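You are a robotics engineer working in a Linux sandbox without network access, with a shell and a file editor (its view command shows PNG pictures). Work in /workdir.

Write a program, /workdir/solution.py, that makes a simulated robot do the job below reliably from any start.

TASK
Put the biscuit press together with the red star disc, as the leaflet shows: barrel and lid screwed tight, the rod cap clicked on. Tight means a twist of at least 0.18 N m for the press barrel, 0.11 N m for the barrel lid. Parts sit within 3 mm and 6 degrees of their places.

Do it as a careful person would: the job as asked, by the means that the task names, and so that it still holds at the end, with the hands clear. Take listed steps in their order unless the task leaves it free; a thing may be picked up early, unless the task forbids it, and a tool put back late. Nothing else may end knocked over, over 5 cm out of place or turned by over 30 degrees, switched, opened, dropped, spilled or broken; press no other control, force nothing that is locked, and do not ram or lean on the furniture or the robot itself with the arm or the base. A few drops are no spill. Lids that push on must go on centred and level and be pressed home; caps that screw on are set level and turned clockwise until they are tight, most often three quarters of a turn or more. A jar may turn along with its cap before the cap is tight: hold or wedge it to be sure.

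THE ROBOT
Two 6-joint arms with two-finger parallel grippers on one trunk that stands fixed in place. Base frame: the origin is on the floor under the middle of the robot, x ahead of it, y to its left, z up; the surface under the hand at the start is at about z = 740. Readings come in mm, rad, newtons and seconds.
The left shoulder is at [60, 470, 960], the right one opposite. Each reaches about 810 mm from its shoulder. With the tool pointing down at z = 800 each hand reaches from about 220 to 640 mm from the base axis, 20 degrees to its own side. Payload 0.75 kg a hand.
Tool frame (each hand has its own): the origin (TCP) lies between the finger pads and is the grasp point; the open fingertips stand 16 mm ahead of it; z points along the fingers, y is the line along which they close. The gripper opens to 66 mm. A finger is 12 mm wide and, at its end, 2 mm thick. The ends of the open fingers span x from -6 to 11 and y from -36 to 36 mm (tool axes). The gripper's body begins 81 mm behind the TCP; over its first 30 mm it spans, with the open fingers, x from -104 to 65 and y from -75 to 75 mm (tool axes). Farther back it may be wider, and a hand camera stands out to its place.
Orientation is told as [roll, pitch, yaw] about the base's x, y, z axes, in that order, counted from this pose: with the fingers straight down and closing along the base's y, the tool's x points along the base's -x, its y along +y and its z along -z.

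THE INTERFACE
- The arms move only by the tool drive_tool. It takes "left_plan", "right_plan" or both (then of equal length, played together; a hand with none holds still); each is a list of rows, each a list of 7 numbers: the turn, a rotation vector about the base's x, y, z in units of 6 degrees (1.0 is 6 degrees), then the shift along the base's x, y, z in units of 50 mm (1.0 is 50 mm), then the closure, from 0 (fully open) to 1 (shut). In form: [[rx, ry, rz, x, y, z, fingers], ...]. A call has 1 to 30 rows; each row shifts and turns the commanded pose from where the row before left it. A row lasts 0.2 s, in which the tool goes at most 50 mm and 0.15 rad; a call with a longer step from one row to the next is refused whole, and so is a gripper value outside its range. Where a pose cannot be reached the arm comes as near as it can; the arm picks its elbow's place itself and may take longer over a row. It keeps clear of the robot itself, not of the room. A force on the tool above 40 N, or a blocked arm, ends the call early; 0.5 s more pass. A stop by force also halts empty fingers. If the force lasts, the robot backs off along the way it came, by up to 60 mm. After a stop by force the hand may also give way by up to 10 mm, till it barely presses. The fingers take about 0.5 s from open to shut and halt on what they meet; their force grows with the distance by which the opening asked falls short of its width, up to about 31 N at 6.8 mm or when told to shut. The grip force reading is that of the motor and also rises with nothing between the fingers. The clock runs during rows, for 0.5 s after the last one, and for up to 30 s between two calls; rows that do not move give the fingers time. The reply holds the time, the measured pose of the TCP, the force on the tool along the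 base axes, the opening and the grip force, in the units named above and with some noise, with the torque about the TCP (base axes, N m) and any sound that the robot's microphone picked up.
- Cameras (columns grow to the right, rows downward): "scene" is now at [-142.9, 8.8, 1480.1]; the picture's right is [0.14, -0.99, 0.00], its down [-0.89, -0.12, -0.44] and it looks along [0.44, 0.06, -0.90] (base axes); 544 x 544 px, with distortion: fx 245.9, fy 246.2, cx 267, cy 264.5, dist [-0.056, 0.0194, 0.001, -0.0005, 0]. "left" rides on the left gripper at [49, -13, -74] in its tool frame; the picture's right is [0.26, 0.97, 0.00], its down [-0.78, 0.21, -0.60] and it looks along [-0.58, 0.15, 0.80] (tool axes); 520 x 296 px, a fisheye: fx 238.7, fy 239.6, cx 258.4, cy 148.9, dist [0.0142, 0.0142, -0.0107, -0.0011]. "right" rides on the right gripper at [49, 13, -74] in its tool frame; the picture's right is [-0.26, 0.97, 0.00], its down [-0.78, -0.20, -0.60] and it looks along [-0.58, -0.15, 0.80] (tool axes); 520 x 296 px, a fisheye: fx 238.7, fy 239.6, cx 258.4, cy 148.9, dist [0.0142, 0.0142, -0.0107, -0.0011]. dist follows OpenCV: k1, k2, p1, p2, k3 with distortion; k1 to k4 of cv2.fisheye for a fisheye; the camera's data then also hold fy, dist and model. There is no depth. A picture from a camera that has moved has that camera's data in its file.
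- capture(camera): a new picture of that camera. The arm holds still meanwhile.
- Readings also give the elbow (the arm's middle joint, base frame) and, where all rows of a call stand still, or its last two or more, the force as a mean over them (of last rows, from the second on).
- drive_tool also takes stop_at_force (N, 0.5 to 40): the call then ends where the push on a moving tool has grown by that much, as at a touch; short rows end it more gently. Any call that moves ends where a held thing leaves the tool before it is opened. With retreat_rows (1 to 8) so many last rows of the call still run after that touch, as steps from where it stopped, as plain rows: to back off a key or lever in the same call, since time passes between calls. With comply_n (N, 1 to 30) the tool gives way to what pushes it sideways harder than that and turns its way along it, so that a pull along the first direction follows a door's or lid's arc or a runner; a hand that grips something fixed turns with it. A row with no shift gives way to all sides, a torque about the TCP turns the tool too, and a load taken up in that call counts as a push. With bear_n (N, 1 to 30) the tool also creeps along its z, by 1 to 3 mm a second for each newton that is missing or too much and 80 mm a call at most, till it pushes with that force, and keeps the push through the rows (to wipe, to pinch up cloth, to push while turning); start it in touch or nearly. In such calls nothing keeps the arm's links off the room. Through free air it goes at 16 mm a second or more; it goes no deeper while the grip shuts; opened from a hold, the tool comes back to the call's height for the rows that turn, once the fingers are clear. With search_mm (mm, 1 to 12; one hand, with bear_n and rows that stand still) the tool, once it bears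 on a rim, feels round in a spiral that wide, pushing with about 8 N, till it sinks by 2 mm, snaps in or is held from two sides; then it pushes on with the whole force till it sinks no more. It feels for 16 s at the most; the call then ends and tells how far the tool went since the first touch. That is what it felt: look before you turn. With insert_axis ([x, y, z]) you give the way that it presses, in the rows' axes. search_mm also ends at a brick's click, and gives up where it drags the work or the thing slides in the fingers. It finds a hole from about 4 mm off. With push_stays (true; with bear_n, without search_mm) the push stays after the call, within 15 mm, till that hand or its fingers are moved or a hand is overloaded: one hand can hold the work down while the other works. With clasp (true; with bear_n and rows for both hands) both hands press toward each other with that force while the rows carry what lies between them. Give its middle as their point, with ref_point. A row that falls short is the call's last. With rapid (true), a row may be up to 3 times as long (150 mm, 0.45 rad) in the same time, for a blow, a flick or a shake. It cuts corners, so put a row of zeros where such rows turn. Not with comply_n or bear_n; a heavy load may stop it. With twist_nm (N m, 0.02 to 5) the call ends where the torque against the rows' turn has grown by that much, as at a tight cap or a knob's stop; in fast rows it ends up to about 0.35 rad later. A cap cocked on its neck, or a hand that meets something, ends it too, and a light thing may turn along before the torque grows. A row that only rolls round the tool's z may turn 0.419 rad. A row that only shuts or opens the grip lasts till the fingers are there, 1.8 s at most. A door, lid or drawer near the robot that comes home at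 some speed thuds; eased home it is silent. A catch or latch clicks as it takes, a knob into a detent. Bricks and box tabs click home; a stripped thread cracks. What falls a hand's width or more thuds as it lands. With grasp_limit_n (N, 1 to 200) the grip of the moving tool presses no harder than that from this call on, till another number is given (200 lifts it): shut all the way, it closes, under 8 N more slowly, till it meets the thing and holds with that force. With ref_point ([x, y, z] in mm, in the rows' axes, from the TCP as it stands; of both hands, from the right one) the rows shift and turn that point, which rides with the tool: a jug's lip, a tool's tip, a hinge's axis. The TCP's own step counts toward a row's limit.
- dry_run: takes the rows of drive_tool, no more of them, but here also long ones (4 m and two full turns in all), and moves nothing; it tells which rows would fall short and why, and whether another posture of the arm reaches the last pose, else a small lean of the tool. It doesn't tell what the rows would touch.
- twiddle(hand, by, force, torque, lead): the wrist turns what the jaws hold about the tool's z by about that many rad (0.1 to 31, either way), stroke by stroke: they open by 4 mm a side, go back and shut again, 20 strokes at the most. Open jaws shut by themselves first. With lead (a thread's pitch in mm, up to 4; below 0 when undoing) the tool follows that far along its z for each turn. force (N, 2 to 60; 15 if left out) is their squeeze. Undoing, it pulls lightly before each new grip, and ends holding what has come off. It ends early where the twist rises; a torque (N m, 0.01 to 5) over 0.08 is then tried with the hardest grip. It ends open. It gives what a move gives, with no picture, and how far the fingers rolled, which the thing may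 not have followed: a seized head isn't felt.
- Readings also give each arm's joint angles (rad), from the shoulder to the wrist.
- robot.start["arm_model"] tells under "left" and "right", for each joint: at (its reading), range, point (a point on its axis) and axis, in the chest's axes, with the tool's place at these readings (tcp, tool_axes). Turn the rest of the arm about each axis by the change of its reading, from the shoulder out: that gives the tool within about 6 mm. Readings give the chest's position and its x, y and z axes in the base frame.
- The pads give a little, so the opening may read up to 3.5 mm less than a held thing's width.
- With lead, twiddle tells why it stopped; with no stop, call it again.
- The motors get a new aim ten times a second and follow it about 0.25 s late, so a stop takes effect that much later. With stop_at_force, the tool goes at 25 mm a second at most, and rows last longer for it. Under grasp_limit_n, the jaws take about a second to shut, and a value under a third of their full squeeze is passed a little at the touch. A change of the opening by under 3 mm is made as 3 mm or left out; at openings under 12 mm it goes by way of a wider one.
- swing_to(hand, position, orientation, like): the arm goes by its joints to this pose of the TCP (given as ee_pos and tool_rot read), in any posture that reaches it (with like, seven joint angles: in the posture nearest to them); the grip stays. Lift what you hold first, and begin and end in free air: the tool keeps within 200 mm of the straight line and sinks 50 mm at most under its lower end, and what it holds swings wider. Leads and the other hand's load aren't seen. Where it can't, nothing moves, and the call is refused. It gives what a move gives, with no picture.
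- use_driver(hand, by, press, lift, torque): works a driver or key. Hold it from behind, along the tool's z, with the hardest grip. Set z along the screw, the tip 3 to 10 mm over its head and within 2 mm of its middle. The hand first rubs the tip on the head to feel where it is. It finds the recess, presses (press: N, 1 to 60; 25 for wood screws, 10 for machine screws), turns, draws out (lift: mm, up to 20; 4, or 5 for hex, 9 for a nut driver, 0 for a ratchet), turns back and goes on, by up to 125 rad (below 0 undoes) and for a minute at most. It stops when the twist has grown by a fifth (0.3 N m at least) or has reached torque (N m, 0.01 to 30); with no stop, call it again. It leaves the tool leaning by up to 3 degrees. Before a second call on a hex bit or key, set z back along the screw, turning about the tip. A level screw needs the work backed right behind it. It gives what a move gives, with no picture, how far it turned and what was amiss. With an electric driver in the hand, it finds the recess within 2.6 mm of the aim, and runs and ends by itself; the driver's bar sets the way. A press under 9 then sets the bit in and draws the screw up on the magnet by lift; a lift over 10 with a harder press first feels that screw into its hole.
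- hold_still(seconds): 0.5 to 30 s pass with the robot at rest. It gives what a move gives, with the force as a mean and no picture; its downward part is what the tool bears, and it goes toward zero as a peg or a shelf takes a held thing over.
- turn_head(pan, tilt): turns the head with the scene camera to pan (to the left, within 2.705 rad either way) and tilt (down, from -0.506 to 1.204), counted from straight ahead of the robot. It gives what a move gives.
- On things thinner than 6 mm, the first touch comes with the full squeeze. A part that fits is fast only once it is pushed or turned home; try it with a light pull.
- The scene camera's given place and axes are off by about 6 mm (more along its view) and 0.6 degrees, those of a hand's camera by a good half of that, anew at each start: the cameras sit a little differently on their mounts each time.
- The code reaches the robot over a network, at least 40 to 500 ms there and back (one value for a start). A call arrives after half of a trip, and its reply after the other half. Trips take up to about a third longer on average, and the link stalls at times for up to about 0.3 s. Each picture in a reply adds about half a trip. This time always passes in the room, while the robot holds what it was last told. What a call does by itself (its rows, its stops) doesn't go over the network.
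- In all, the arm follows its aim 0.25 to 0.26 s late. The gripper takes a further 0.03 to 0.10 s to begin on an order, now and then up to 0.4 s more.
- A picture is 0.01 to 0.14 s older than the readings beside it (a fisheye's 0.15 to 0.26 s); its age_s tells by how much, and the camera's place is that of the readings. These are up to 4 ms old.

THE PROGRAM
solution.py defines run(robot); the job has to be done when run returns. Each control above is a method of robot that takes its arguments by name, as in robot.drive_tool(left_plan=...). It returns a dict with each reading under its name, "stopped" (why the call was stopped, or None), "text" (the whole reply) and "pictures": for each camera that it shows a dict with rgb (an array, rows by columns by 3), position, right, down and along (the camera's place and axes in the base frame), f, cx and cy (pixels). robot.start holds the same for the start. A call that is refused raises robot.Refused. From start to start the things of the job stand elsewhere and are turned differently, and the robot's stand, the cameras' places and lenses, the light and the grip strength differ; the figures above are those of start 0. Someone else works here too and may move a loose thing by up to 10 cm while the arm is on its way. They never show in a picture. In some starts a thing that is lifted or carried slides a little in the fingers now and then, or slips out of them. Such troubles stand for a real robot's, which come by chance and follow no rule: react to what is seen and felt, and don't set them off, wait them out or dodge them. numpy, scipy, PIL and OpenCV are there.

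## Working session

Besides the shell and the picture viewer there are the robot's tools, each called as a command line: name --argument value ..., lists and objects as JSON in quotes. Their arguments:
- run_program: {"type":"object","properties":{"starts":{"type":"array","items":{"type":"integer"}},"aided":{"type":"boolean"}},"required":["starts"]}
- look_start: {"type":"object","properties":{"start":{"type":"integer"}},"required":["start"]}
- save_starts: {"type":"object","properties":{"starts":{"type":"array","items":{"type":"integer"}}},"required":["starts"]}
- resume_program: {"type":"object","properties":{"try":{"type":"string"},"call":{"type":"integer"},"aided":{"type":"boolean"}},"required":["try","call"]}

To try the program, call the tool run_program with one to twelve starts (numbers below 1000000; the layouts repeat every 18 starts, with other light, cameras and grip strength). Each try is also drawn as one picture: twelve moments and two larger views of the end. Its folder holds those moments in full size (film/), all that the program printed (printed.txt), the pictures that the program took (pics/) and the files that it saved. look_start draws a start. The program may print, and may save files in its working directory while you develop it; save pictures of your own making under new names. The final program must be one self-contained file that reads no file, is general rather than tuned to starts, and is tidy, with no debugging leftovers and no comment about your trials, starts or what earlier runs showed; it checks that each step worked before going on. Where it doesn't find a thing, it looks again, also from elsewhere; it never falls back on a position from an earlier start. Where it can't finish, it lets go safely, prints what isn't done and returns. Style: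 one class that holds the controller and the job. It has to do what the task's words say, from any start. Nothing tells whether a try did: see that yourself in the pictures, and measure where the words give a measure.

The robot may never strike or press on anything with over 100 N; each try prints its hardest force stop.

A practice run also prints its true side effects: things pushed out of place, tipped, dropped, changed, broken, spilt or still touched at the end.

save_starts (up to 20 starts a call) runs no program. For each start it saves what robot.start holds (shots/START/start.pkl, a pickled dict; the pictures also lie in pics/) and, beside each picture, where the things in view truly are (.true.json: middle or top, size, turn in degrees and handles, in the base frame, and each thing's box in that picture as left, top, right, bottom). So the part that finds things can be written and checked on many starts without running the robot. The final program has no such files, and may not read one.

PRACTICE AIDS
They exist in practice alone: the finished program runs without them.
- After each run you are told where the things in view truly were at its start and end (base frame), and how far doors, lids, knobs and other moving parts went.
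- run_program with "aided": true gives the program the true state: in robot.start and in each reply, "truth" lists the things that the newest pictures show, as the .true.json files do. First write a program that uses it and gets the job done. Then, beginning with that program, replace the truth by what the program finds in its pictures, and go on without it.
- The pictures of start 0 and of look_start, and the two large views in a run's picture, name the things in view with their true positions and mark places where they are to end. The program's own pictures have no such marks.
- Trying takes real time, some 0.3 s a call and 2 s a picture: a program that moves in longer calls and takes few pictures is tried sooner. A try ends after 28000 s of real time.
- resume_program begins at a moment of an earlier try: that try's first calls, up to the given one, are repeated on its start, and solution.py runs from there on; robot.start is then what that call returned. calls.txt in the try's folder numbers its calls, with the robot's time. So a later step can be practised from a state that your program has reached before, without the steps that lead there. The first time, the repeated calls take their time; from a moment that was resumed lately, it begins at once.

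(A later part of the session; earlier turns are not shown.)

run_program --starts '[1,2,3,4,5,6,7,8]' --aided true

```text
start 1: the program ran to its end; ended at 965 s after 295 calls; force stops 1, the hardest at 52 N; side effects: none; picture: runs/034_start1/film.png
truly, at the start (base frame, mm): biscuit press foot ring middle [440.0, 84.0, 760.0], turned -27.0 degrees; red star disc middle [390.0, 290.0, 760.0], turned -90.0 degrees; piston middle [492.0, 175.0, 764.0], turned 115.0 degrees; plunger rod middle [509.0, -228.0, 827.0], turned -91.0 degrees; wooden palm grip middle [381.0, -171.0, 760.0], turned -9.0 degrees; press barrel middle [564.0, 334.0, 772.0], turned -50.0 degrees; barrel lid middle [556.0, 88.0, 750.0], turned 164.0 degrees; rod cap middle [452.0, -242.0, 756.0], turned -6.0 degrees; yellow round disc middle [390.0, 225.0, 760.0], turned -90.0 degrees; blue flower disc middle [390.0, 355.0, 760.0], turned -90.0 degrees; parts board middle [450.0, 290.0, 748.0], turned -90.0 degrees; parts board middle [455.0, -172.0, 759.0], turned -91.0 degrees; leaflet middle [710.0, 70.0, 873.0], turned -90.0 degrees
truly, at the end (base frame, mm): biscuit press foot ring middle [315.0, -3.0, 760.0], turned -71.0 degrees; red star disc middle [390.0, 290.0, 760.0], turned -90.0 degrees; piston middle [492.0, 175.0, 764.0], turned 115.0 degrees; plunger rod middle [384.0, -22.0, 745.0], turned 119.0 degrees; wooden palm grip middle [389.0, -172.0, 760.0], turned -7.0 degrees; press barrel middle [564.0, 334.0, 772.0], turned -50.0 degrees; barrel lid middle [556.0, 88.0, 750.0], turned 164.0 degrees; rod cap middle [462.0, -241.0, 756.0], turned -4.0 degrees; leaflet middle [710.0, 70.0, 873.0], turned -90.0 degrees; yellow round disc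 middle [390.0, 225.0, 760.0], turned -90.0 degrees; parts board middle [450.0, 290.0, 748.0], turned -90.0 degrees; parts board middle [463.0, -171.0, 759.0], turned -89.0 degrees; blue flower disc middle [390.0, 355.0, 760.0], turned -90.0 degrees

start 2: the program ran to its end; ended at 887 s after 266 calls; force stops 2, the hardest at 55 N; side effects: none; picture: runs/034_start2/film.png
truly, at the start (base frame, mm): biscuit press foot ring middle [497.0, -42.0, 760.0], turned 72.0 degrees; red star disc middle [424.0, 192.0, 760.0], turned -88.0 degrees; piston middle [603.0, 272.0, 764.0], turned 69.0 degrees; plunger rod middle [562.0, -321.0, 827.0], turned -92.0 degrees; wooden palm grip middle [468.0, -296.0, 760.0], turned 175.0 degrees; press barrel middle [495.0, 269.0, 773.0], turned 71.0 degrees; barrel lid middle [586.0, -172.0, 758.0], turned -45.0 degrees; rod cap middle [481.0, -147.0, 752.0], turned -177.0 degrees; yellow round disc middle [427.0, 127.0, 760.0], turned -88.0 degrees; blue flower disc middle [422.0, 257.0, 760.0], turned -88.0 degrees; parts board middle [484.0, 194.0, 748.0], turned -88.0 degrees; parts board middle [509.0, -264.0, 759.0], turned -92.0 degrees
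truly, at the end (base frame, mm): biscuit press foot ring middle [373.0, 2.0, 760.0], turned 86.0 degrees; red star disc middle [424.0, 192.0, 760.0], turned -88.0 degrees; piston middle [603.0, 272.0, 764.0], turned 69.0 degrees; plunger rod middle [192.0, -141.0, 51.0], turned -135.0 degrees; wooden palm grip middle [468.0, -296.0, 760.0], turned 175.0 degrees; press barrel middle [495.0, 269.0, 773.0], turned 70.0 degrees; barrel lid middle [586.0, -172.0, 758.0], turned -45.0 degrees; rod cap middle [481.0, -147.0, 752.0], turned -177.0 degrees; yellow round disc middle [427.0, 127.0, 760.0], turned -88.0 degrees; parts board middle [509.0, -264.0, 759.0], turned -92.0 degrees; blue flower disc middle [422.0, 257.0, 760.0], turned -88.0 degrees; parts board middle [484.0, 194.0, 748.0], turned -88.0 degrees; leaflet middle [756.0, -19.0, 873.0], turned -89.0 degrees

start 3: the program ran to its end; ended at 507 s after 151 calls; force stops 0; side effects: none; picture: runs/034_start3/film.png
truly, at the start (base frame, mm): biscuit press foot ring middle [360.0, -16.0, 760.0], turned -42.0 degrees; red star disc middle [290.0, 249.0, 760.0], turned -87.0 degrees; piston middle [397.0, 174.0, 767.0], turned 94.0 degrees; plunger rod middle [413.0, -267.0, 827.0], turned -87.0 degrees; wooden palm grip middle [467.0, -305.0, 760.0], turned -109.0 degrees; press barrel middle [484.0, 379.0, 765.0], turned -79.0 degrees; barrel lid middle [459.0, -153.0, 758.0], turned 4.0 degrees; rod cap middle [381.0, -150.0, 756.0], turned 159.0 degrees; yellow round disc middle [293.0, 184.0, 760.0], turned -87.0 degrees; parts board middle [355.0, -214.0, 759.0], turned -87.0 degrees; leaflet middle [610.0, 20.0, 873.0], turned -90.0 degrees; parts board middle [349.0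, 253.0, 748.0], turned -87.0 degrees; blue flower disc middle [286.0, 314.0, 760.0], turned -87.0 degrees
truly, at the end (base frame, mm): biscuit press foot ring middle [304.0, -3.0, 760.0], turned 3.0 degrees; red star disc middle [290.0, 249.0, 760.0], turned -87.0 degrees; piston middle [397.0, 174.0, 767.0], turned 94.0 degrees; plunger rod middle [427.0, -50.0, 745.0], turned 111.0 degrees; wooden palm grip middle [467.0, -305.0, 760.0], turned -109.0 degrees; press barrel middle [484.0, 379.0, 765.0], turned -79.0 degrees; barrel lid middle [459.0, -153.0, 758.0], turned 4.0 degrees; rod cap middle [381.0, -150.0, 756.0], turned 159.0 degrees; leaflet middle [610.0, 20.0, 873.0], turned -90.0 degrees; yellow round disc middle [293.0, 184.0, 760.0], turned -87.0 degrees; parts board middle [355.0, -214.0, 759.0], turned -87.0 degrees; parts board middle [349.0, 253.0, 748.0], turned -87.0 degrees; blue flower disc middle [286.0, 314.0, 760.0], turned -87.0 degrees

start 4: the program ran to its end; ended at 512 s after 152 calls; force stops 0; side effects: none; picture: runs/034_start4/film.png
truly, at the start (base frame, mm): biscuit press foot ring middle [422.0, 60.0, 760.0], turned -114.0 degrees; red star disc middle [390.0, 240.0, 760.0], turned -90.0 degrees; piston middle [559.0, 355.0, 764.0], turned 72.0 degrees; plunger rod middle [505.0, -255.0, 827.0], turned -90.0 degrees; wooden palm grip middle [356.0, -315.0, 757.0], turned -124.0 degrees; press barrel middle [534.0, 263.0, 773.0], turned -17.0 degrees; barrel lid middle [520.0, -60.0, 750.0], turned 45.0 degrees; rod cap middle [417.0, -304.0, 756.0], turned 32.0 degrees; parts board middle [450.0, -200.0, 759.0], turned -90.0 degrees; yellow round disc middle [390.0, 175.0, 760.0],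 turned -90.0 degrees; blue flower disc middle [390.0, 305.0, 760.0], turned -90.0 degrees; parts board middle [450.0, 240.0, 748.0], turned -90.0 degrees; leaflet middle [710.0, -78.0, 873.0], turned -93.0 degrees
truly, at the end (base frame, mm): biscuit press foot ring middle [307.0, -8.0, 760.0], turned -174.0 degrees; red star disc middle [390.0, 240.0, 760.0], turned -90.0 degrees; piston middle [559.0, 355.0, 764.0], turned 72.0 degrees; plunger rod middle [464.0, 30.0, 745.0], turned -170.0 degrees; wooden palm grip middle [356.0, -315.0, 757.0], turned -124.0 degrees; press barrel middle [534.0, 263.0, 773.0], turned -17.0 degrees; barrel lid middle [520.0, -60.0, 750.0], turned 45.0 degrees; rod cap middle [417.0, -304.0, 756.0], turned 32.0 degrees; leaflet middle [710.0, -78.0, 873.0], turned -93.0 degrees; yellow round disc middle [390.0, 175.0, 760.0], turned -90.0 degrees; parts board middle [450.0, 240.0, 748.0], turned -90.0 degrees; blue flower disc middle [390.0, 305.0, 760.0], turned -90.0 degrees; parts board middle [450.0, -200.0, 759.0], turned -90.0 degrees

start 5: the program ran to its end; ended at 815 s after 282 calls; force stops 0; side effects: press rod is still touched; picture: runs/034_start5/film.png
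truly, at the start (base frame, mm): biscuit press foot ring middle [434.0, 28.0, 760.0], turned -135.0 degrees; red star disc middle [390.0, 240.0, 760.0], turned -90.0 degrees; piston middle [495.0, 195.0, 767.0], turned -90.0 degrees; plunger rod middle [505.0, -255.0, 827.0], turned -90.0 degrees; wooden palm grip middle [442.0, -240.0, 760.0], turned 10.0 degrees; press barrel middle [523.0, 311.0, 773.0], turned 73.0 degrees; barrel lid middle [534.0, -126.0, 758.0], turned 95.0 degrees; rod cap middle [370.0, -242.0, 756.0], turned -122.0 degrees; yellow round disc middle [390.0, 175.0, 760.0], turned -90.0 degrees; parts board middle [450.0, 240.0, 748.0], turned -90.0 degrees; blue flower disc middle [390.0, 305.0, 760.0], turned -90.0 degrees; parts board middle [450.0, -200.0, 759.0], turned -90.0 degrees; leaflet middle [699.0, -27.0, 873.0], turned -90.0 degrees
truly, at the end (base frame, mm): biscuit press foot ring middle [314.0, -1.0, 760.0], turned -179.0 degrees; red star disc middle [390.0, 240.0, 760.0], turned -90.0 degrees; piston middle [495.0, 195.0, 767.0], turned -90.0 degrees; plunger rod middle [314.0, 1.0, 983.0], turned -157.0 degrees; wooden palm grip middle [442.0, -240.0, 760.0], turned 10.0 degrees; press barrel middle [523.0, 311.0, 773.0], turned 73.0 degrees; barrel lid middle [534.0, -126.0, 758.0], turned 95.0 degrees; rod cap middle [370.0, -242.0, 756.0], turned -122.0 degrees; blue flower disc middle [390.0, 305.0, 760.0], turned -90.0 degrees; yellow round disc middle [390.0, 175.0, 760.0], turned -90.0 degrees; parts board middle [450.0, 240.0, 748.0], turned -90.0 degrees; parts board middle [450.0, -200.0, 759.0], turned -90.0 degrees; leaflet middle [699.0, -27.0, 873.0], turned -90.0 degrees

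start 6: the program ran to its end; ended at 471 s after 145 calls; force stops 0; side effects: none; picture: runs/034_start6/film.png
truly, at the start (base frame, mm): biscuit press foot ring middle [370.0, -43.0, 760.0], turned -34.0 degrees; red star disc middle [340.0, 190.0, 760.0], turned -90.0 degrees; piston middle [439.0, 254.0, 767.0], turned -166.0 degrees; plunger rod middle [469.0, -306.0, 827.0], turned -86.0 degrees; wooden palm grip middle [318.0, -304.0, 760.0], turned 102.0 degrees; press barrel middle [584.0, 149.0, 765.0], turned -168.0 degrees; barrel lid middle [490.0, 24.0, 750.0], turned -124.0 degrees; rod cap middle [411.0, -351.0, 756.0], turned 148.0 degrees; parts board middle [410.0, -255.0, 759.0], turned -86.0 degrees; yellow round disc middle [340.0, 125.0, 760.0], turned -90.0 degrees; blue flower disc middle [340.0, 255.0, 760.0], turned -90.0 degrees; parts board middle [400.0, 190.0, 748.0], turned -90.0 degrees; leaflet middle [654.0, -123.0, 873.0], turned -90.0 degrees
truly, at the end (base frame, mm): biscuit press foot ring middle [305.0, 2.0, 760.0], turned 26.0 degrees; red star disc middle [340.0, 190.0, 760.0], turned -90.0 degrees; piston middle [439.0, 254.0, 767.0], turned -166.0 degrees; plunger rod middle [191.0, -90.0, 745.0], turned -39.0 degrees; wooden palm grip middle [318.0, -304.0, 760.0], turned 102.0 degrees; press barrel middle [584.0, 149.0, 765.0], turned -168.0 degrees; barrel lid middle [490.0, 24.0, 750.0], turned -124.0 degrees; rod cap middle [411.0, -351.0, 756.0], turned 148.0 degrees; leaflet middle [654.0, -123.0, 873.0], turned -90.0 degrees; parts board middle [410.0, -255.0, 759.0], turned -86.0 degrees; blue flower disc middle [340.0, 255.0, 760.0], turned -90.0 degrees; parts board middle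 [400.0, 190.0, 748.0], turned -90.0 degrees; yellow round disc middle [340.0, 125.0, 760.0], turned -90.0 degrees

start 7: the program ran to its end; ended at 534 s after 154 calls; force stops 0; side effects: none; picture: runs/034_start7/film.png
truly, at the start (base frame, mm): biscuit press foot ring middle [365.0, 43.0, 760.0], turned -15.0 degrees; red star disc middle [290.0, 240.0, 760.0], turned -90.0 degrees; piston middle [355.0, 195.0, 767.0], turned -123.0 degrees; plunger rod middle [405.0, -255.0, 827.0], turned -90.0 degrees; wooden palm grip middle [408.0, -315.0, 757.0], turned 128.0 degrees; press barrel middle [496.0, 234.0, 765.0], turned 0.0 degrees; barrel lid middle [452.0, -94.0, 755.0], turned -99.0 degrees; rod cap middle [350.0, -298.0, 756.0], turned -13.0 degrees; parts board middle [350.0, -200.0, 759.0], turned -90.0 degrees; yellow round disc middle [290.0, 175.0, 760.0], turned -90.0 degrees; parts board middle [350.0, 240.0, 748.0], turned -90.0 degrees; blue flower disc middle [290.0, 305.0, 760.0], turned -90.0 degrees; leaflet middle [610.0, 20.0, 873.0], turned -90.0 degrees
truly, at the end (base frame, mm): biscuit press foot ring middle [316.0, 3.0, 760.0], turned -60.0 degrees; red star disc middle [290.0, 240.0, 760.0], turned -90.0 degrees; piston middle [355.0, 195.0, 767.0], turned -123.0 degrees; plunger rod middle [416.0, -92.0, 753.0], turned -160.0 degrees; wooden palm grip middle [408.0, -315.0, 757.0], turned 128.0 degrees; press barrel middle [496.0, 235.0, 765.0], turned 0.0 degrees; barrel lid middle [452.0, -94.0, 755.0], turned -99.0 degrees; rod cap middle [350.0, -298.0, 756.0], turned -13.0 degrees; parts board middle [350.0, -200.0, 759.0], turned -90.0 degrees; leaflet middle [610.0, 20.0, 873.0],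 turned -90.0 degrees; yellow round disc middle [290.0, 175.0, 760.0], turned -90.0 degrees; parts board middle [350.0, 240.0, 748.0], turned -90.0 degrees; blue flower disc middle [290.0, 305.0, 760.0], turned -90.0 degrees

start 8: the program ran to its end; ended at 642 s after 185 calls; force stops 0; side effects: none; picture: runs/034_start8/film.png
truly, at the start (base frame, mm): biscuit press foot ring middle [345.0, 47.0, 760.0], turned -9.0 degrees; red star disc middle [299.0, 244.0, 760.0], turned -87.0 degrees; piston middle [394.0, 224.0, 767.0], turned 64.0 degrees; plunger rod middle [418.0, -262.0, 827.0], turned -91.0 degrees; wooden palm grip middle [431.0, -311.0, 760.0], turned 84.0 degrees; press barrel middle [444.0, 345.0, 773.0], turned -136.0 degrees; barrel lid middle [453.0, 23.0, 750.0], turned -157.0 degrees; rod cap middle [379.0, -82.0, 750.0], turned 15.0 degrees; yellow round disc middle [303.0, 180.0, 760.0], turned -87.0 degrees; parts board middle [359.0, 248.0, 748.0], turned -87.0 degrees; parts board middle [363.0, -206.0, 759.0], turned -91.0 degrees; blue flower disc middle [296.0, 309.0, 760.0], turned -87.0 degrees; leaflet middle [611.0, 8.0, 873.0], turned -91.0 degrees
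truly, at the end (base frame, mm): biscuit press foot ring middle [307.0, 0.0, 760.0], turned -55.0 degrees; red star disc middle [299.0, 244.0, 760.0], turned -87.0 degrees; piston middle [394.0, 224.0, 767.0], turned 64.0 degrees; plunger rod middle [444.0, 108.0, 745.0], turned -63.0 degrees; wooden palm grip middle [431.0, -311.0, 760.0], turned 84.0 degrees; press barrel middle [444.0, 345.0, 773.0], turned -136.0 degrees; barrel lid middle [453.0, 24.0, 750.0], turned -157.0 degrees; rod cap middle [379.0, -82.0, 750.0], turned 15.0 degrees; parts board middle [363.0, -206.0, 759.0], turned -91.0 degrees; leaflet middle [626.0, 14.0, 873.0], turned -88.0 degrees; blue flower disc middle [296.0, 309.0, 760.0], turned -87.0 degrees; yellow round disc middle [303.0, 180.0, 760.0], turned -87.0 degrees; parts board middle [359.0, 248.0, 748.0], turned -87.0 degrees
```

```bash
cd /workdir; ls; wc -l src/*.py; for n in 1 2 3 4 5 6 7 8; do echo "== $n"; grep -E 'SETBACK|RESTAGE|FIND|STOPPED|ODD|DROP|lies|FETCHED|GAVE' runs/034_start$n/log.txt | cut -c1-150 | head -14; done
```

```text
__pycache__
base.py
calls.py
cam11.pkl
crops.py
d0.old
d0.prev
d0.txt
d1.old
d1.prev
d1.txt
dbg.py
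dbg2.py
det.py
det.sh
dv.py
e1.py
e10.py
e11.py
e2.py
e3.py
e4.py
e5.py
e6.py
e7.py
e8.py
e9.py
ed.py
events.py
final.py
fing.py
fing2.py
fit0.py
ims0.pkl
ims1.pkl
kin2.py
lab.pkl
lab.py
lab2.py
lg.sh
mk.sh
mont.py
obs11.pkl
off.py
old
p1.py
p2.py
p3.py
p4.py
p5.py
pics
plans.py
q1.py
q2.py
q3.py
q4.py
q5.py
q6.py
q7.py
q8.py
replay.py
runs
sc.py
shots
show.py
solution.py
src
st.py
start0
stiff.py
t1.py
t10.py
t11.py
t12.py
t13.py
t14.py
t15.py
t16.py
t17.py
t18.py
t2.py
t3.py
t4.py
t5.py
t6.py
t7.py
t8.py
t9.py
tab.py
trims.py
trims2.py
trims3.py
v
vis0.py
zoom.py
   156 src/a_head.py
   380 src/b_shapes.py
   348 src/c_est.py
   291 src/c_find.py
   158 src/d_motion.py
   135 src/e_plan.py
   387 src/f_job.py
   168 src/g_steps.py
   141 src/x_dev.py
  2164 total
== 1
#47 t124 DROP rod 60 [ 447.5 -391.5  791.1]
#53 t137 SETBACK fetch the rod isn't between the fingers
#53 t137 FIND rod
#62 t176    lies [('rod', [307.0, -369.0, 745.0], 90, 35.0)] (array([ 302.8, -363.7,  750.4]), array([-58.2,  81.3,  -2.6]), 0.5)
#91 t256 FETCHED rod [308.   -2.4 979.6] [-0.  0.  1.] [('rod', [313.0, -3.0, 979.0], 4, 111.0)] 6.0
#96 t278 DROP rod 90 [ 332.  -367.6  800.5]
#102 t290 SETBACK fetch the rod isn't between the fingers
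#102 t290 FIND rod
#107 t301    lies [('rod', [346.0, -297.0, 751.0], 86, -11.0)] (array([ 364.3, -248.3,  750.3]), array([26.1, 96.5, -4.1]), 0.5)
#107 t301 RESTAGE rod
  #116 drive_tool STOPPED stopped in row 4 (right hand): the force on the tool passed its limit at 52 N (the readings are from after the stop); the co
#132 t386 SETBACK fetch the rod can't be taken as it lies
#132 t386 FIND rod
#162 t511    lies [('rod', [397.0, -406.0, 745.0], 90, -90.0)] (array([ 396.7, -400.8,  760.4]), array([ 98.3, -11.3, -14.3]), 0.5)
== 2
#54 t149 DROP rod 60 [512.5 221.1 826.3]
#60 t161 SETBACK fetch the rod isn't between the fingers
#60 t161 FIND rod
#80 t240    lies [('rod', [498.0, 121.0, 753.0], 90, -4.0)] (array([505.7, 124.7, 748.3]), array([ -2.9, -99.6,  -8.4]), 0.5)
#80 t240 RESTAGE rod
  #121 drive_tool STOPPED stopped in row 7 (left hand): the force on the tool passed its limit at 51 N (the readings are from after the stop); the com
  #123 drive_tool STOPPED stopped in row 4 (left hand): the force on the tool passed its limit at 55 N (the readings are from after the stop); the com
#141 t414 FETCHED rod [350.   33.8 983.5] [ 0.1 -0.1  1. ] [('rod', [350.0, 30.0, 985.0], 5, -97.0)] 6.2
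#144 t433 DROP rod 90 [ 375.1 -178.6  830.6]
#150 t445 SETBACK fetch the rod isn't between the fingers
#150 t445 FIND rod
#207 t665    lies [('rod', [192.0, -141.0, 51.0], 90, -135.0)] (array([ 662.8, -148.3,  756.8]), array([-16. ,  97.8,  13.7]), 0.5)
#220 t701 SETBACK fetch the rod isn't between the fingers
#220 t701 FIND rod
== 3
#45 t118 DROP rod 60 [ 458.9 -386.7  817.9]
#51 t130 SETBACK fetch the rod isn't between the fingers
#51 t130 FIND rod
#64 t187    lies [('rod', [378.0, -346.0, 750.0], 86, 51.0)] (array([ 386. , -340.1,  752.9]), array([-82.8,  56.1,  -0.9]), 0.5)
#90 t269 FETCHED rod [313.3   4.5 989.6] [-0. -0.  1.] [('rod', [303.0, -2.0, 989.0], 2, -80.0)] 5.8
#95 t288 DROP rod 90 [ 361.8 -131.2  819.2]
#101 t300 SETBACK fetch the rod isn't between the fingers
#101 t300 FIND rod
#104 t307    lies [('rod', [370.0, -56.0, 749.0], 94, -8.0)] (array([381.1, -52. , 750.6]), array([22.3, 97.5, -1.8]), 0.5)
#130 t382 FETCHED rod [296.3   5.6 991.1] [0. 0. 1.] [('rod', [289.0, 8.0, 983.0], 4, 154.0)] 6.0
#132 t396 DROP rod 70 [362.7 -90.7 830.5]
#138 t408 SETBACK fetch the rod isn't between the fingers
#138 t408 FIND rod
#145 t430    lies [('rod', [427.0, -50.0, 745.0], 90, 111.0)] (array([526. , -11.9, 751.4]), array([ -2.1, 100. ,   0.5]), 0.5)
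== 4
#51 t134 DROP rod 60 [450.8 127.5 803. ]
#57 t145 SETBACK fetch the rod isn't between the fingers
#57 t145 FIND rod
#73 t206    lies [('rod', [464.0, 30.0, 745.0], 90, -170.0)] (array([443.7,  46.7, 774.2]), array([-16.7, -81. ,  56.1]), 0.5)
#79 t232 SETBACK fetch the rod isn't as it was seen
#79 t232 FIND rod
#121 t399    lies [('rod', [464.0, 30.0, 745.0], 90, -170.0)] (array([ 597.5, -107.7,  766.2]), array([-21.8, -96. ,  17.8]), 0.5)
#125 t420 SETBACK fetch the rod can't be taken as it lies
#125 t420 FIND rod
#133 t459    lies [('rod', [464.0, 30.0, 745.0], 90, -170.0)] (array([ 652.9, -274.7,  828.2]), array([ 6.7,  5.7, 99.6]), 0.5)
#152 t512 SETBACK fetch the rod isn't between the fingers
#152 t512 GAVE UP rod
== 5
#56 t133 DROP rod 60 [481.8 137.3 761.5]
#62 t144 SETBACK fetch the rod isn't between the fingers
#62 t144 FIND rod
#75 t191    lies [('rod', [498.0, 54.0, 745.0], 90, 12.0)] (array([490.8,  21.9, 759.3]), array([ 28. , -95.6,  -8.5]), 0.5)
#77 t197 SETBACK fetch the rod isn't as it was seen
#77 t197 FIND rod
#95 t269    lies [('rod', [498.0, 54.0, 745.0], 90, 12.0)] (array([494.4,  59.2, 753.3]), array([ 15.2, -98.2,  10.9]), 0.5)
#127 t351 FETCHED rod [333.6   6.8 992.8] [-0.3 -0.2  0.9] [('rod', [330.0, 10.0, 993.0], 22, 171.0)] 5.7
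#131 t369 DROP rod 90 [409.3 117.  856. ]
#137 t380 SETBACK fetch the rod isn't between the fingers
#137 t380 FIND rod
#155 t449    lies [('rod', [435.0, 33.0, 745.0], 90, 8.0)] (array([418.3, -34.3, 784.4]), array([ 41.3, -79.1, -45. ]), 0.5)
#157 t458 SETBACK fetch the rod isn't as it was seen
#157 t458 FIND rod
== 6
#54 t180 DROP rod 60 [ 293.3 -261.2  772.3]
#60 t193 SETBACK fetch the rod isn't between the fingers
#60 t193 FIND rod
#88 t306    lies [('rod', [191.0, -90.0, 745.0], 90, -39.0)] (array([ 547.7, -256.9,  759.4]), array([ 9.7, 99.1, -9.6]), 0.5)
#88 t306 RESTAGE rod
#110 t386 SETBACK fetch the rod isn't between the fingers
#110 t386 FIND rod
#113 t392    lies [('rod', [191.0, -90.0, 745.0], 90, -39.0)] (array([ 546.5, -125.3,  755.3]), array([  1.8, 100. ,   0.6]), 0.5)
#140 t454 SETBACK fetch the rod isn't between the fingers
#140 t454 FIND rod
#145 t471    lies [('rod', [191.0, -90.0, 745.0], 90, -39.0)] (array([ 559.5, -135. ,  749.5]), array([  0.2, 100. ,  -0.4]), 0.5)
#145 t471 RESTAGE rod
#145 t471 SETBACK fetch the rod can't be moved as it lies
#145 t471 GAVE UP rod
== 7
#50 t128 DROP rod 60 [334.9 -29.7 801.2]
#56 t139 SETBACK fetch the rod isn't between the fingers
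#66 t174 FIND rod
#109 t347    lies [('rod', [416.0, -92.0, 753.0], 84, -160.0)] (array([566.5, 229.8, 825.4]), array([ 7.8, -4.2, 99.6]), 0.5)
#113 t368 SETBACK fetch the rod can't be taken as it lies
#113 t368 FIND rod
#130 t444    lies [('rod', [416.0, -92.0, 753.0], 84, -160.0)] (array([510.6, -76.4, 758.1]), array([  8.2,  98.9, -12.5]), 0.5)
#130 t444 RESTAGE rod
#146 t506 SETBACK fetch the rod isn't between the fingers
#146 t506 FIND rod
#154 t534    lies [('rod', [416.0, -92.0, 753.0], 84, -160.0)] (array([508. , -79.7, 754.7]), array([  0.1, 100. ,   0.7]), 0.5)
#154 t534 RESTAGE rod
#154 t534 SETBACK fetch the rod can't be moved as it lies
#154 t534 GAVE UP rod
== 8
#48 t133 DROP rod 60 [ 452.3 -103.1  776.4]
#54 t145 SETBACK fetch the rod isn't between the fingers
#54 t145 FIND rod
#57 t152    lies [('rod', [505.0, -184.0, 745.0], 90, 1.0)] (array([504. ,  -0.1, 763.7]), array([ 14.9, -97.3, -17.7]), 0.5)
#57 t152 RESTAGE rod
#71 t210 SETBACK fetch the rod isn't between the fingers
#71 t210 FIND rod
#89 t275    lies [('rod', [505.0, -184.0, 745.0], 90, 1.0)] (array([ 484.8, -220.9,  773.4]), array([ 29. , -88.1, -37.5]), 0.5)
#91 t285 SETBACK fetch the rod isn't as it was seen
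#91 t285 FIND rod
#106 t354    lies [('rod', [505.0, -184.0, 745.0], 90, 1.0)] (array([ 501.1, -193.7,  755.7]), array([  4.7, -99.8,  -4.8]), 0.5)
#131 t425 FETCHED rod [313.    2.6 988.8] [ 0. -0.  1.] [('rod', [309.0, 5.0, 986.0], 2, 180.0)] 6.0
#134 t440 DROP rod 90 [513.1 167.9 827.1]
#140 t451 SETBACK fetch the rod isn't between the fingers
```

```bash
cd /workdir; cat e11.py; cat src/f_job.py
```

```text
class Dropper(Dev):
    def drop(s, name, tilt):
        hand = s.holder(name); arm = s.arms[hand]
        for _ in range(60):
            spot = np.array([s.rng.uniform(320, 520), s.rng.uniform(-400, 400), TABLE_Z])
            if min(np.linalg.norm((s.middle(n) - spot)[:2]) for n in s.bodies if n in PROFILES and n != name) < 75: continue
            if 'leaflet' in s.bodies and (inverse(s.where('leaflet')) @ np.r_[spot, 1])[0] > -60: continue
            axis = resting_axes([tilt]); axis = axis[s.rng.integers(len(axis))]
            way = [pose(align(UP, axis), spot + s.rng.uniform(60, 130) * UP) @ shift(z=-HEIGHT[name] / 2)]
            if s.plan_carry(hand, name, way).cost < 10: break
        else:
            s.say('NO DROP'); return
        s.carry_to(hand, name, way)
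        s.say('DROP', name, tilt, way[0][:3, 3])
        s.set_fingers(hand, OPEN); s.robot.hold_still(seconds=2); s.set_fingers(hand, 0)

    def fetch(s):
        name = s.part
        if name == "rod" and "rod" not in s.bodies:
            s.locate("racked rod")
            hand = s.approach("racked rod", HOLDS["rod"][:1], s.way_in("rod"))
            s.put("socket", None, s.where("racked rod"), STANDING)
            s.merge(["racked rod"], "rod")
            s.lift(hand, "rod")
            return
        hand = s.bring(name)
        for side in (OTHER[hand], hand): s.look(side, [name])
        s.say('FETCHED', name, s.middle(name), s.where(name)[:3, 2], s.true(name), s.arms[hand].width)
        s.park(OTHER[hand])

    def find_loose(s, name):
        try: super().find_loose(name)
        finally: s.say('   lies', s.true(name), name in s.bodies and (s.middle(name), (s.where(name)[:3, 2] * 100), round(s.certainty(name), 2)))


def run(robot):
    global ATTEMPTS
    ATTEMPTS = 4
    a = Dropper(robot); a.rng = np.random.default_rng(int(abs(sum(robot.start['left_ee_pos']) * 1000 + robot.start['left_ft_force'][0] * 77)))
    try:
        a.persist(a.survey); a.persist(a.place_press); a.checkpoint('survey')
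        for name, tilts in PLAN:
            a.part = name
            if a.persist(a.fetch): continue
            for k, tilt in enumerate(tilts):
                try: a.drop(name, tilt)
                except RuntimeError as e: a.say('DROP FAILED', e)
                a.checkpoint(f'{name}{k}')
                if a.persist(a.fetch):
                    a.say('GAVE UP', name); break
    except Exception:
        note(traceback.format_exc()); print('CRASH')
    a.done()


PLAN = [('rod', (60, 90, 70, 90))]

    # ---- Handling

    def holder(self, name):
        parent = self.bodies[name].parent if name in self.bodies else None
        return parent if parent in HANDS else None

    def around(self, hand, name, place):
        """The obstacles to putting a part at a place; the press is none if that is where it goes."""
        onto_press = np.linalg.norm((place - self.where(self.base))[:2, 3]) < 15
        return self.obstacles(hand, [name, *self.riders(name), *self.stack() * int(onto_press)], other_arm=False)

    def plan_grasp(self, name, holds, places, part=None):
        """Picks hand, hold and opening so that the part can be taken and brought to the poses `places`."""
        part = self.where(name) if part is None else part
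        floor = min(BOARD_Z, carry(part, SKINS[name])[:, 2].min())
        options = []
        for hand, (rank, hold) in product(HANDS, enumerate(holds)):
            if self.riders(hand) not in ([], [name]):
                continue
            spin, lean = (grid.ravel() for grid in np.meshgrid(SPINS, np.array(hold.leans) * DEG))
            grasps = grasp_pose(hold, spin, lean)
            cost = 0.4 * np.arange(len(hold.leans)) + (4 if name == "rod" else 0.5) * rank
            if len(places):
                stages = np.array([place @ grasps for place in places])
                there = self.rate_poses(hand, stages, 2 * hold.radius + 10, self.around(hand, name, places[-1]),
                                        TABLE_Z - 3)[1]
                cost += there.reshape(len(hold.leans), -1).min(1)
            cost = np.repeat(cost, len(SPINS))
            stages = np.array([part @ grasps @ shift(z=-back) for back in (hold.standoff + 30, hold.standoff, 0)])
            points = self.obstacles(hand, [name], other_arm=False)
            for width, penalty in ((min(OPEN, 2 * hold.radius + 20), 0), (2 * hold.radius + 9, 1.5)):
                q, here = self.rate_poses(hand, stages, width, points, floor)
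                best = (cost + here).argmin()
                options.append(Record(cost=(cost + here)[best] + penalty, hand=hand, q=q[best], width=width,
                                      tool=part @ grasps[best], lean=lean[best], hold=hold))
        return min(options, key=lambda option: option.cost)

    def plan_carry(self, hand, name, places):
        """The posture, and its cost, for bringing a held part to the poses `places`, turned about its axis at will."""
        spins = pose(turn(SPINS[:, None] * UP))
        stages = np.array([place @ spins @ inverse(self.bodies[name].local) for place in places])
        q, cost = self.rate_poses(hand, stages, self.arms[hand].width + 6, self.around(hand, name, places[-1]),
                                  TABLE_Z - 6)
        cost += 0.3 * q[:, 5]**2
        return Record(cost=cost.min(), q=q[cost.argmin()])

    def grasp_target(self, name, plan):
        """The planned grasp, brought onto the part's latest pose."""
        part = self.where(name)
        closing = part[:3, :3].T @ plan.tool[:3, 1]
        return part @ grasp_pose(plan.hold, np.array(np.arctan2(-closing[0], closing[1])), plan.lean)

    def recognise(self, hand, name, afresh=False):
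        """Looks at a part, and at what it sits on, from near. Afresh, every way that it may lie is tried."""
        picture, parent = self.take_picture(hand), self.bodies[name].parent
        if parent is not None:
            self.observe(picture, parent)
        elif afresh and len(MARKS[name].tilts) > 1:
            tracked = self.evidence(picture, self.unclaimed(picture, name), name, self.track(picture, name))
            if self.detect(picture, name, max(tracked + 0.03, LEAST_EVIDENCE)):
                return True
        return self.observe(picture, name)

    def approach(self, name, holds, places):
        """Brings the open fingers round a part, guided by the hand's camera."""
        for _ in range(4):
            plan = self.plan_grasp(name, holds, places)
            if not np.isfinite(plan.cost):
                raise RuntimeError(f"the {name} can't be taken as it lies")
            hand, hold, before = plan.hand, plan.hold, self.where(name)
            self.make_room(hand, plan.tool[:3, 3])
            self.set_fingers(hand, OPEN)
            self.travel(hand, plan.q)
            if not self.recognise(hand, name, afresh=True):
                self.let_down(name)
            now = self.where(name)
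            if np.linalg.norm((now - before)[:3, 3]) < 20 and angle(now[:3, 2], before[:3, 2]) < 9 * DEG:
                break
        else:
            self.let_down(name)
        self.line(hand, self.grasp_target(name, plan) @ shift(z=-hold.standoff))
        if not self.recognise(hand, name):
            self.line(hand, self.where(hand) @ shift(z=-30))
            self.let_down(name)
        self.set_fingers(hand, plan.width)
        target = self.grasp_target(name, plan)
        self.trim(hand, target @ shift(z=-hold.standoff), hold.point, 1.5)
        self.line(hand, target @ shift(z=-1), speed=5)
        self.recognise(hand, name)
        self.trim(hand, self.grasp_target(name, plan), hold.point, 0.7, 1.1 if hold.point[2] > 13 else 0.7)
        self.arms[hand].hold = hold
        return hand

    def grip(self, hand, name):
        """Shuts the fingers on a part, which they draw to their middle. It can still slide and swivel there."""
        body, hold = self.bodies[name], self.arms[hand].hold
        self.attach(name, hand)
        self.set_fingers(hand, 0)
        if hold.radius < 4 and self.arms[hand].width > 7.6 and abs(self.where(name)[2, 2]) < 0.5:
            self.let_go(hand, None)
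            self.reverse(name)
        self.check_hold(hand, name)
        self.loosen(name, slack(1, 0.7, 2, hold.height))
        centre = carry(body.local, hold.height * UP[None])[0] * (1, 0, 1)
        axis = body.local[:3, 2]
        pinched = pose(align(axis, unit(axis * (1, 0, 1))) @ body.local[:3, :3], centre) @ shift(z=-hold.height)
        closing = pinched[1, :3]
        rows = np.array([np.r_[closing, 0, 0, 0] / 0.5, np.r_[0, 0, 0, np.cross(UP, closing)] / (1 * DEG)])
        rows = rows @ adjoint(shift(z=-hold.height))
        self.correct(name, hand, pinched, rows.T @ rows)
        body.play = spread_at(inverse(body.local) @ shift(*hold.point), [1, 0.2, 1.3, 0.4 * DEG, 2 * DEG, 0.4 * DEG])

    def check_hold(self, hand, name):
        """Ends the attempt if the fingers' opening says that they don't hold the part; it is taken to have fallen."""
        if abs(self.arms[hand].width - 1.92 * self.arms[hand].hold.radius + 0.5) > 3.5:
            self.let_go(hand, None, back=25)
            if self.bodies[name].parent is None:
                part = self.where(name)
                self.bodies[name].local = shift(z=min(0, BOARD_Z - carry(part, SKINS[name])[:, 2].min())) @ part
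            self.doubt(name, "isn't between the fingers")

    def let_go(self, hand, parent, back=45.0, opening=10.0):
        """Opens a little and draws the fingers back."""
        self.relax(hand)
        for name in self.riders(hand):
            self.attach(name, parent)
            self.bodies[name].play = free_play(name)
            self.loosen(name, slack(1, 1, 1))
        self.set_fingers(hand, self.arms[hand].width + opening)
        self.line(hand, self.where(hand) @ shift(z=-back), speed=6)

    def lift(self, hand, name):
        """Grips a part and lifts it clear of what it lies on or in, unless it is on its way into the press."""
        on_press = name in self.riders(self.base)
        self.grip(hand, name)
        if not self.entered(name):
            rise = SEATS[name].entry + 15 - self.height_of(name) if on_press else 45 if name == "rod" else 30
            self.line(hand, shift(z=rise) @ self.where(hand), speed=6)
            self.check_hold(hand, name)
        self.look(hand, [name])
        return hand

    def take(self, name, places):
        """Gets a part into a hand in such a way that it can be brought to the poses `places`."""
        for _ in range(3):
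            hand = self.holder(name)
            if hand is None:
                self.locate(name)
                if np.isfinite(self.plan_grasp(name, HOLDS[name], places).cost):
                    hand = self.lift(self.approach(name, HOLDS[name], places), name)
            if hand is not None:
                self.check_hold(hand, name)
                if (any(self.arms[hand].hold is hold for hold in HOLDS[name])
                        and np.isfinite(self.plan_carry(hand, name, places).cost)):
                    return hand
            self.restage(name, places)
        raise RuntimeError(f"the {name} can't be taken in a way that suits")

    def restage(self, name, places):
        """Takes a part in any way, and puts it down at a spot from which it can be brought to `places`."""
        hand, options = self.holder(name), []
        cost = 0.2 * spacing_from(self.middle(name)) + 3 * np.maximum(330 - GROUND[..., 0], 0)
        cost += 3 * np.maximum(170 - spacing_from(self.middle(self.base)), 0) * (name != self.base)
        for arm in self.arms.values():
            spot = self.free_spot(np.hypot(RADIUS[name], HEIGHT[name] / 2),
                                  cost + np.abs(spacing_from(arm.shoulder) - 380), [name])
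            for rest in resting_poses(name, spot):
                way = [shift(z=35) @ rest, rest]
                onward = self.plan_grasp(name, HOLDS[name], places, rest).cost + 2 * (rest[2, 2] < 0.5)
                if np.isfinite(onward):
                    plan = self.plan_carry(hand, name, way) if hand else self.plan_grasp(name, SPARE_HOLDS[name], way)
                    options.append((onward + plan.cost, way))
        cost, way = min(options, key=lambda option: option[0], default=(np.inf, None))
        if not np.isfinite(cost):
            self.doubt(name, "can't be moved as it lies")
        self.set_down(hand or self.lift(self.approach(name, SPARE_HOLDS[name], way), name), name, way)

    def carry_to(self, hand, name, places):
        plan = self.plan_carry(hand, name, places)
        if not np.isfinite(plan.cost):
            raise RuntimeError(f"the {name} can't be brought to its place as it is held")
        self.make_room(hand, places[0][:3, 3])
        self.travel(hand, plan.q)
        self.check_hold(hand, name)

    def tool_for(self, hand, name, place):
        """The tool pose that brings a held part onto the axis and height of `place` with the least turn."""
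        part = self.where(name)
        goal = pose(align(part[:3, 2], place[:3, 2]) @ part[:3, :3], place[:3, 3])
        return goal @ inverse(self.bodies[name].local)

    def set_down(self, hand, name, way):
        """Puts a held part on the table, at the last of the poses `way`."""
        self.carry_to(hand, name, way)
        self.look(hand, [name])
        above = self.tool_for(hand, name, shift(z=8) @ way[-1])
        self.line(hand, above)
        self.trim(hand, above, self.arms[hand].hold.point, 1.2)
        self.line(hand, shift(z=-12) @ above, speed=2.5, touching=True)
        self.let_go(hand, None)
        self.loosen(name, slack(2, 2, 3))
        if not self.look(hand, [name])[name]:
            self.doubt(name, "didn't stay where it was put")
        self.bodies[name].evidence = SURE_EVIDENCE

    # ---- Fitting

    def level(self, height, guide=None):
        """The pose on a guide's axis, or the press's, at a height above the press's foot."""
        axis = self.where(guide or self.base)
        return axis @ shift(z=(carry(self.where(self.base), height * UP[None])[0] - axis[:3, 3]) @ axis[:3, 2])

    def height_of(self, name):
        return self.relative(name, self.base)[0][2, 3]

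    def entered(self, name, off=7.0, tilt=12 * DEG):
        """Whether a part is on the press's axis and has begun to go in."""
        part = self.relative(name, self.base)[0]
        return (name in SEATS and np.linalg.norm(part[:2, 3]) < off and part[2, 2] > np.cos(tilt)
                and SEATS[name].low - 5 < part[2, 3] < SEATS[name].entry - 2)

    def seated(self, name):
        seat = SEATS[name]
        return self.entered(name, 4.0, seat.lean) and seat.low < self.height_of(name) < seat.high

    def way_in(self, name):
        return [self.level(SEATS[name].entry + 18), self.level(SEATS[name].end)]

    def supervise(self, hand, name, bearing):
        """Sets the other hand's camera on the place where a held part goes in."""
        point = self.level(min(SEATS[name].entry, self.height_of(name)))[:3, 3]
        side = np.sign(self.arms[OTHER[hand]].shoulder[1])
        self.watch(OTHER[hand], point, side * bearing, 25, drop=max(self.height_of(name) - SEATS[name].end, 0))

    def line_up(self, hand, name, guide, mouth, aside, tolerance):
        """Holds a part just over a mouth, from where the shoulder alone takes it in; both cameras check."""
        names = [*self.stack(), name]
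        foot = self.bodies[name].local[:3, 3]
        for _ in range(5):
            self.check_hold(hand, name)
            views = [self.look(side, names) for side in (OTHER[hand], hand)]
            for needed in (self.base, name):
                if not any(view[needed] for view in views):
                    self.doubt(needed, "doesn't show")
            entry = self.level(mouth, guide) @ shift(*aside)
            way = self.rates(hand, entry[:3, 3])[:, 1]
            hover = shift(*(HOVER * way / way[2])) @ entry
            miss = inverse(hover) @ self.where(name)
            self.trace('miss', miss[:3, 3], angle(miss[:3, 2], UP) / DEG)
            off = np.linalg.norm(miss[:2, 3])
            if off < tolerance and abs(miss[2, 3]) < 1.5 and miss[2, 2] > np.cos(1.5 * DEG):
                return
            target = self.tool_for(hand, name, hover)
            if miss[2, 3] > 5:
                if off > 2:
                    self.line(hand, shift(z=miss[2, 3] - 2) @ target, speed=4)
                self.line(hand, shift(z=1.5) @ target, speed=5)
            self.trim(hand, target, foot, tolerance)
            if off < 1.5 and abs(miss[2, 3]) < 3:
                return

    def feed(self, hand, name, guide, mouth, depth, tolerance, force=0.0):
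        """Gets a held part `depth` deep into a narrow mouth, trying round about while it is held up."""
        arm = self.arms[hand]
        if self.height_of(name) < mouth - depth - 1:
            return
        for count, aside in enumerate(SEARCH):
            if count % 2:
                self.supervise(hand, name, BEARINGS[count // 2 % 3])
            self.line_up(hand, name, guide, mouth, aside * tolerance, tolerance)
            rate = -self.rates(hand, self.where(name)[:3, 3])[2, 1]
            for extra in (1, 3):
                step = (self.height_of(name) - mouth + depth + extra) / rate
                self.drive(hand, arm.q + np.outer([0.5, 1], [0, step, 0, 0, 0, 0]), touching=True)
                self.trace('sank', name, mouth, self.relative(name, self.base)[0][:3, 3], self.reply[hand + "_ft_force"], self.true(name, "ring"))
                if self.height_of(name) < mouth - depth:
                    return
            if force:
                lowest = self.where(hand)[2, 3] - (self.height_of(name) - mouth + depth)
                self.press(hand, self.where(name)[:3, 3], force, lowest)
                self.trace('pressed', name, mouth, self.relative(name, self.base)[0][:3, 3], self.reply[hand + "_ft_force"], self.true(name, "ring"))
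                if self.height_of(name) < mouth - depth:
                    return
                self.relax(hand)
            self.drive(hand, [arm.q - [0, (mouth + HOVER - min(self.height_of(name), mouth)) / rate, 0, 0, 0, 0]])
        if name == "cap":
            self.reverse(name)
        raise RuntimeError(f"the {name} doesn't go in")

    def lower(self, hand, name, guide, height, force=0.0):
        """Lowers a held part along its guide in stages, until it is at a height or held up against a force."""
        load, step = min(max(self.push(hand) - 3, 0), force), 12
        for _ in range(40):
            self.check_hold(hand, name)
            before = self.height_of(name)
            if before < height + 1.5:
                break
            stage = max(height, before - step)
            stopped = self.line(hand, self.tool_for(hand, name, self.level(stage, guide)), speed=4, touching=True,
                                load=load * self.share(hand, self.where(name)[:3, 3]))
            self.trace('lowered', name, stage, load, self.relative(name, self.base)[0][:3, 3], self.reply[hand + "_ft_force"], self.true(name, "ring"))
            now = self.height_of(name)
            if stopped or now > before - 1.5 and (load >= force or self.push(hand) > force):
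                break
            load = np.clip(load + 0.45 * (now - stage), 0, force)
            step = 12 if self.push(hand) < 19 else 6

    def bring(self, name):
        """Fetches a part and holds it over the press, seen from two sides by the other hand; None if it sits already."""
        hand = self.holder(name)
        if hand is None or not self.entered(name):
            self.place_press()
        if hand is None:
            self.locate(name)
            if self.seated(name):
                return None
        places = self.way_in(name)
        hand = self.take(name, places)
        if not self.entered(name):
            self.carry_to(hand, name, places)
        self.supervise(hand, name, BEARINGS[1])
        self.look(OTHER[hand], [*self.stack(), name])
        self.supervise(hand, name, BEARINGS[2])
        return hand

    def release(self, hand, name, height, **how):
        """Lets go of a part on the press, and checks that it comes to sit at about a height.

        One that is held up well above its place is drawn back instead.
        """
        seat = SEATS[name]
        if name != "piston" and self.holder(name) and self.height_of(name) > seat.high + 2:
            self.relax(hand)
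            self.line(hand, shift(z=seat.entry + 12 - self.height_of(name)) @ self.where(hand), speed=4)
            raise RuntimeError(f"the {name} is held up")
        self.let_go(hand, self.base, **how)
        self.put(name, self.base, shift(z=height), seat.play)
        self.locate(name)
        for side in (OTHER[hand], hand):
            self.look(side, self.stack())
        self.trace('confirm', name, height, self.relative(name, self.base)[0][:3, 3], angle(self.relative(name, self.base)[0][:3, 2], UP) / DEG)
        if not self.seated(name):
            raise RuntimeError(f"the {name} doesn't sit right")

    def screw(self, name, torque, height):
        """Turns a part clockwise, stroke by stroke, until it takes a torque, and checks that it is down at a height.

        The hand's push holds the press on the table. It is raised as long as the press turns along too early.
        """
        self.seat(name, shift(z=self.height_of(name)), 1.5)
        hold = SCREWING_HOLDS[name]
        hand = self.approach(name, [hold], [])
        arm, force, twists = self.arms[hand], 10.0, [0.0] * 3
        for _ in range(9):
            self.drive(hand, np.linspace(arm.q, np.r_[arm.q[:5], -STROKE], 12)[1:])
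            self.look(hand, self.stack())
            target = self.grasp_target(name, Record(tool=self.where(hand), hold=hold, lean=0.0))
            self.trim(hand, target, hold.point, 0.8)
            start = self.where(hand)[:3, 3]
            self.set_fingers(hand, 0)
            self.check_hold(hand, name)
            tight, anchor = False, start
            while arm.q[5] < STROKE - 0.2 and not tight and len(twists) < 150:
                self.press(hand, self.where(name)[:3, 3], force, start[2] - 9)
                roll = 0.2 if twists[-1] > 0.11 else min(1.1, STROKE - arm.q[5])
                self.aim_along(hand, [arm.aim + [0, 0, 0, 0, 0, roll]] * 3)
                self.check_hold(hand, name)
                twists.append(self.reply[hand + "_ft_torque"][2])
                self.trace('turned', arm.q[5], twists[-1], (arm.aim - arm.q - arm.bias)[5] * 1e3, self.reply[hand + "_ee_pos"], self.reply[hand + "_ft_force"], self.true(name, "ring"))
                tight = min(twists[-3:]) > 0.11 and np.mean(sorted(twists[-5:])[-2:]) > torque
                if twists[-1] < 0.11:
                    anchor = self.where(hand)[:3, 3]
                elif np.linalg.norm((self.where(hand)[:3, 3] - anchor)[:2]) > 8:
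                    break  # the press has wandered so far that the hand pulls it sideways
                elif twists[-1] < torque + 0.02:
                    force = min(force + 3, 27)
            self.loosen(self.base, slack(3, 0, 0))
            if tight:
                self.release(hand, name, height, back=hold.standoff)
                if abs(self.height_of(name) - height) < 3:
                    return
                break
            self.relax(hand)
            self.set_fingers(hand, OPEN)
            self.loosen(name, slack(0.2, 2, 0))
        raise RuntimeError(f"the {name} isn't screwed home")
```

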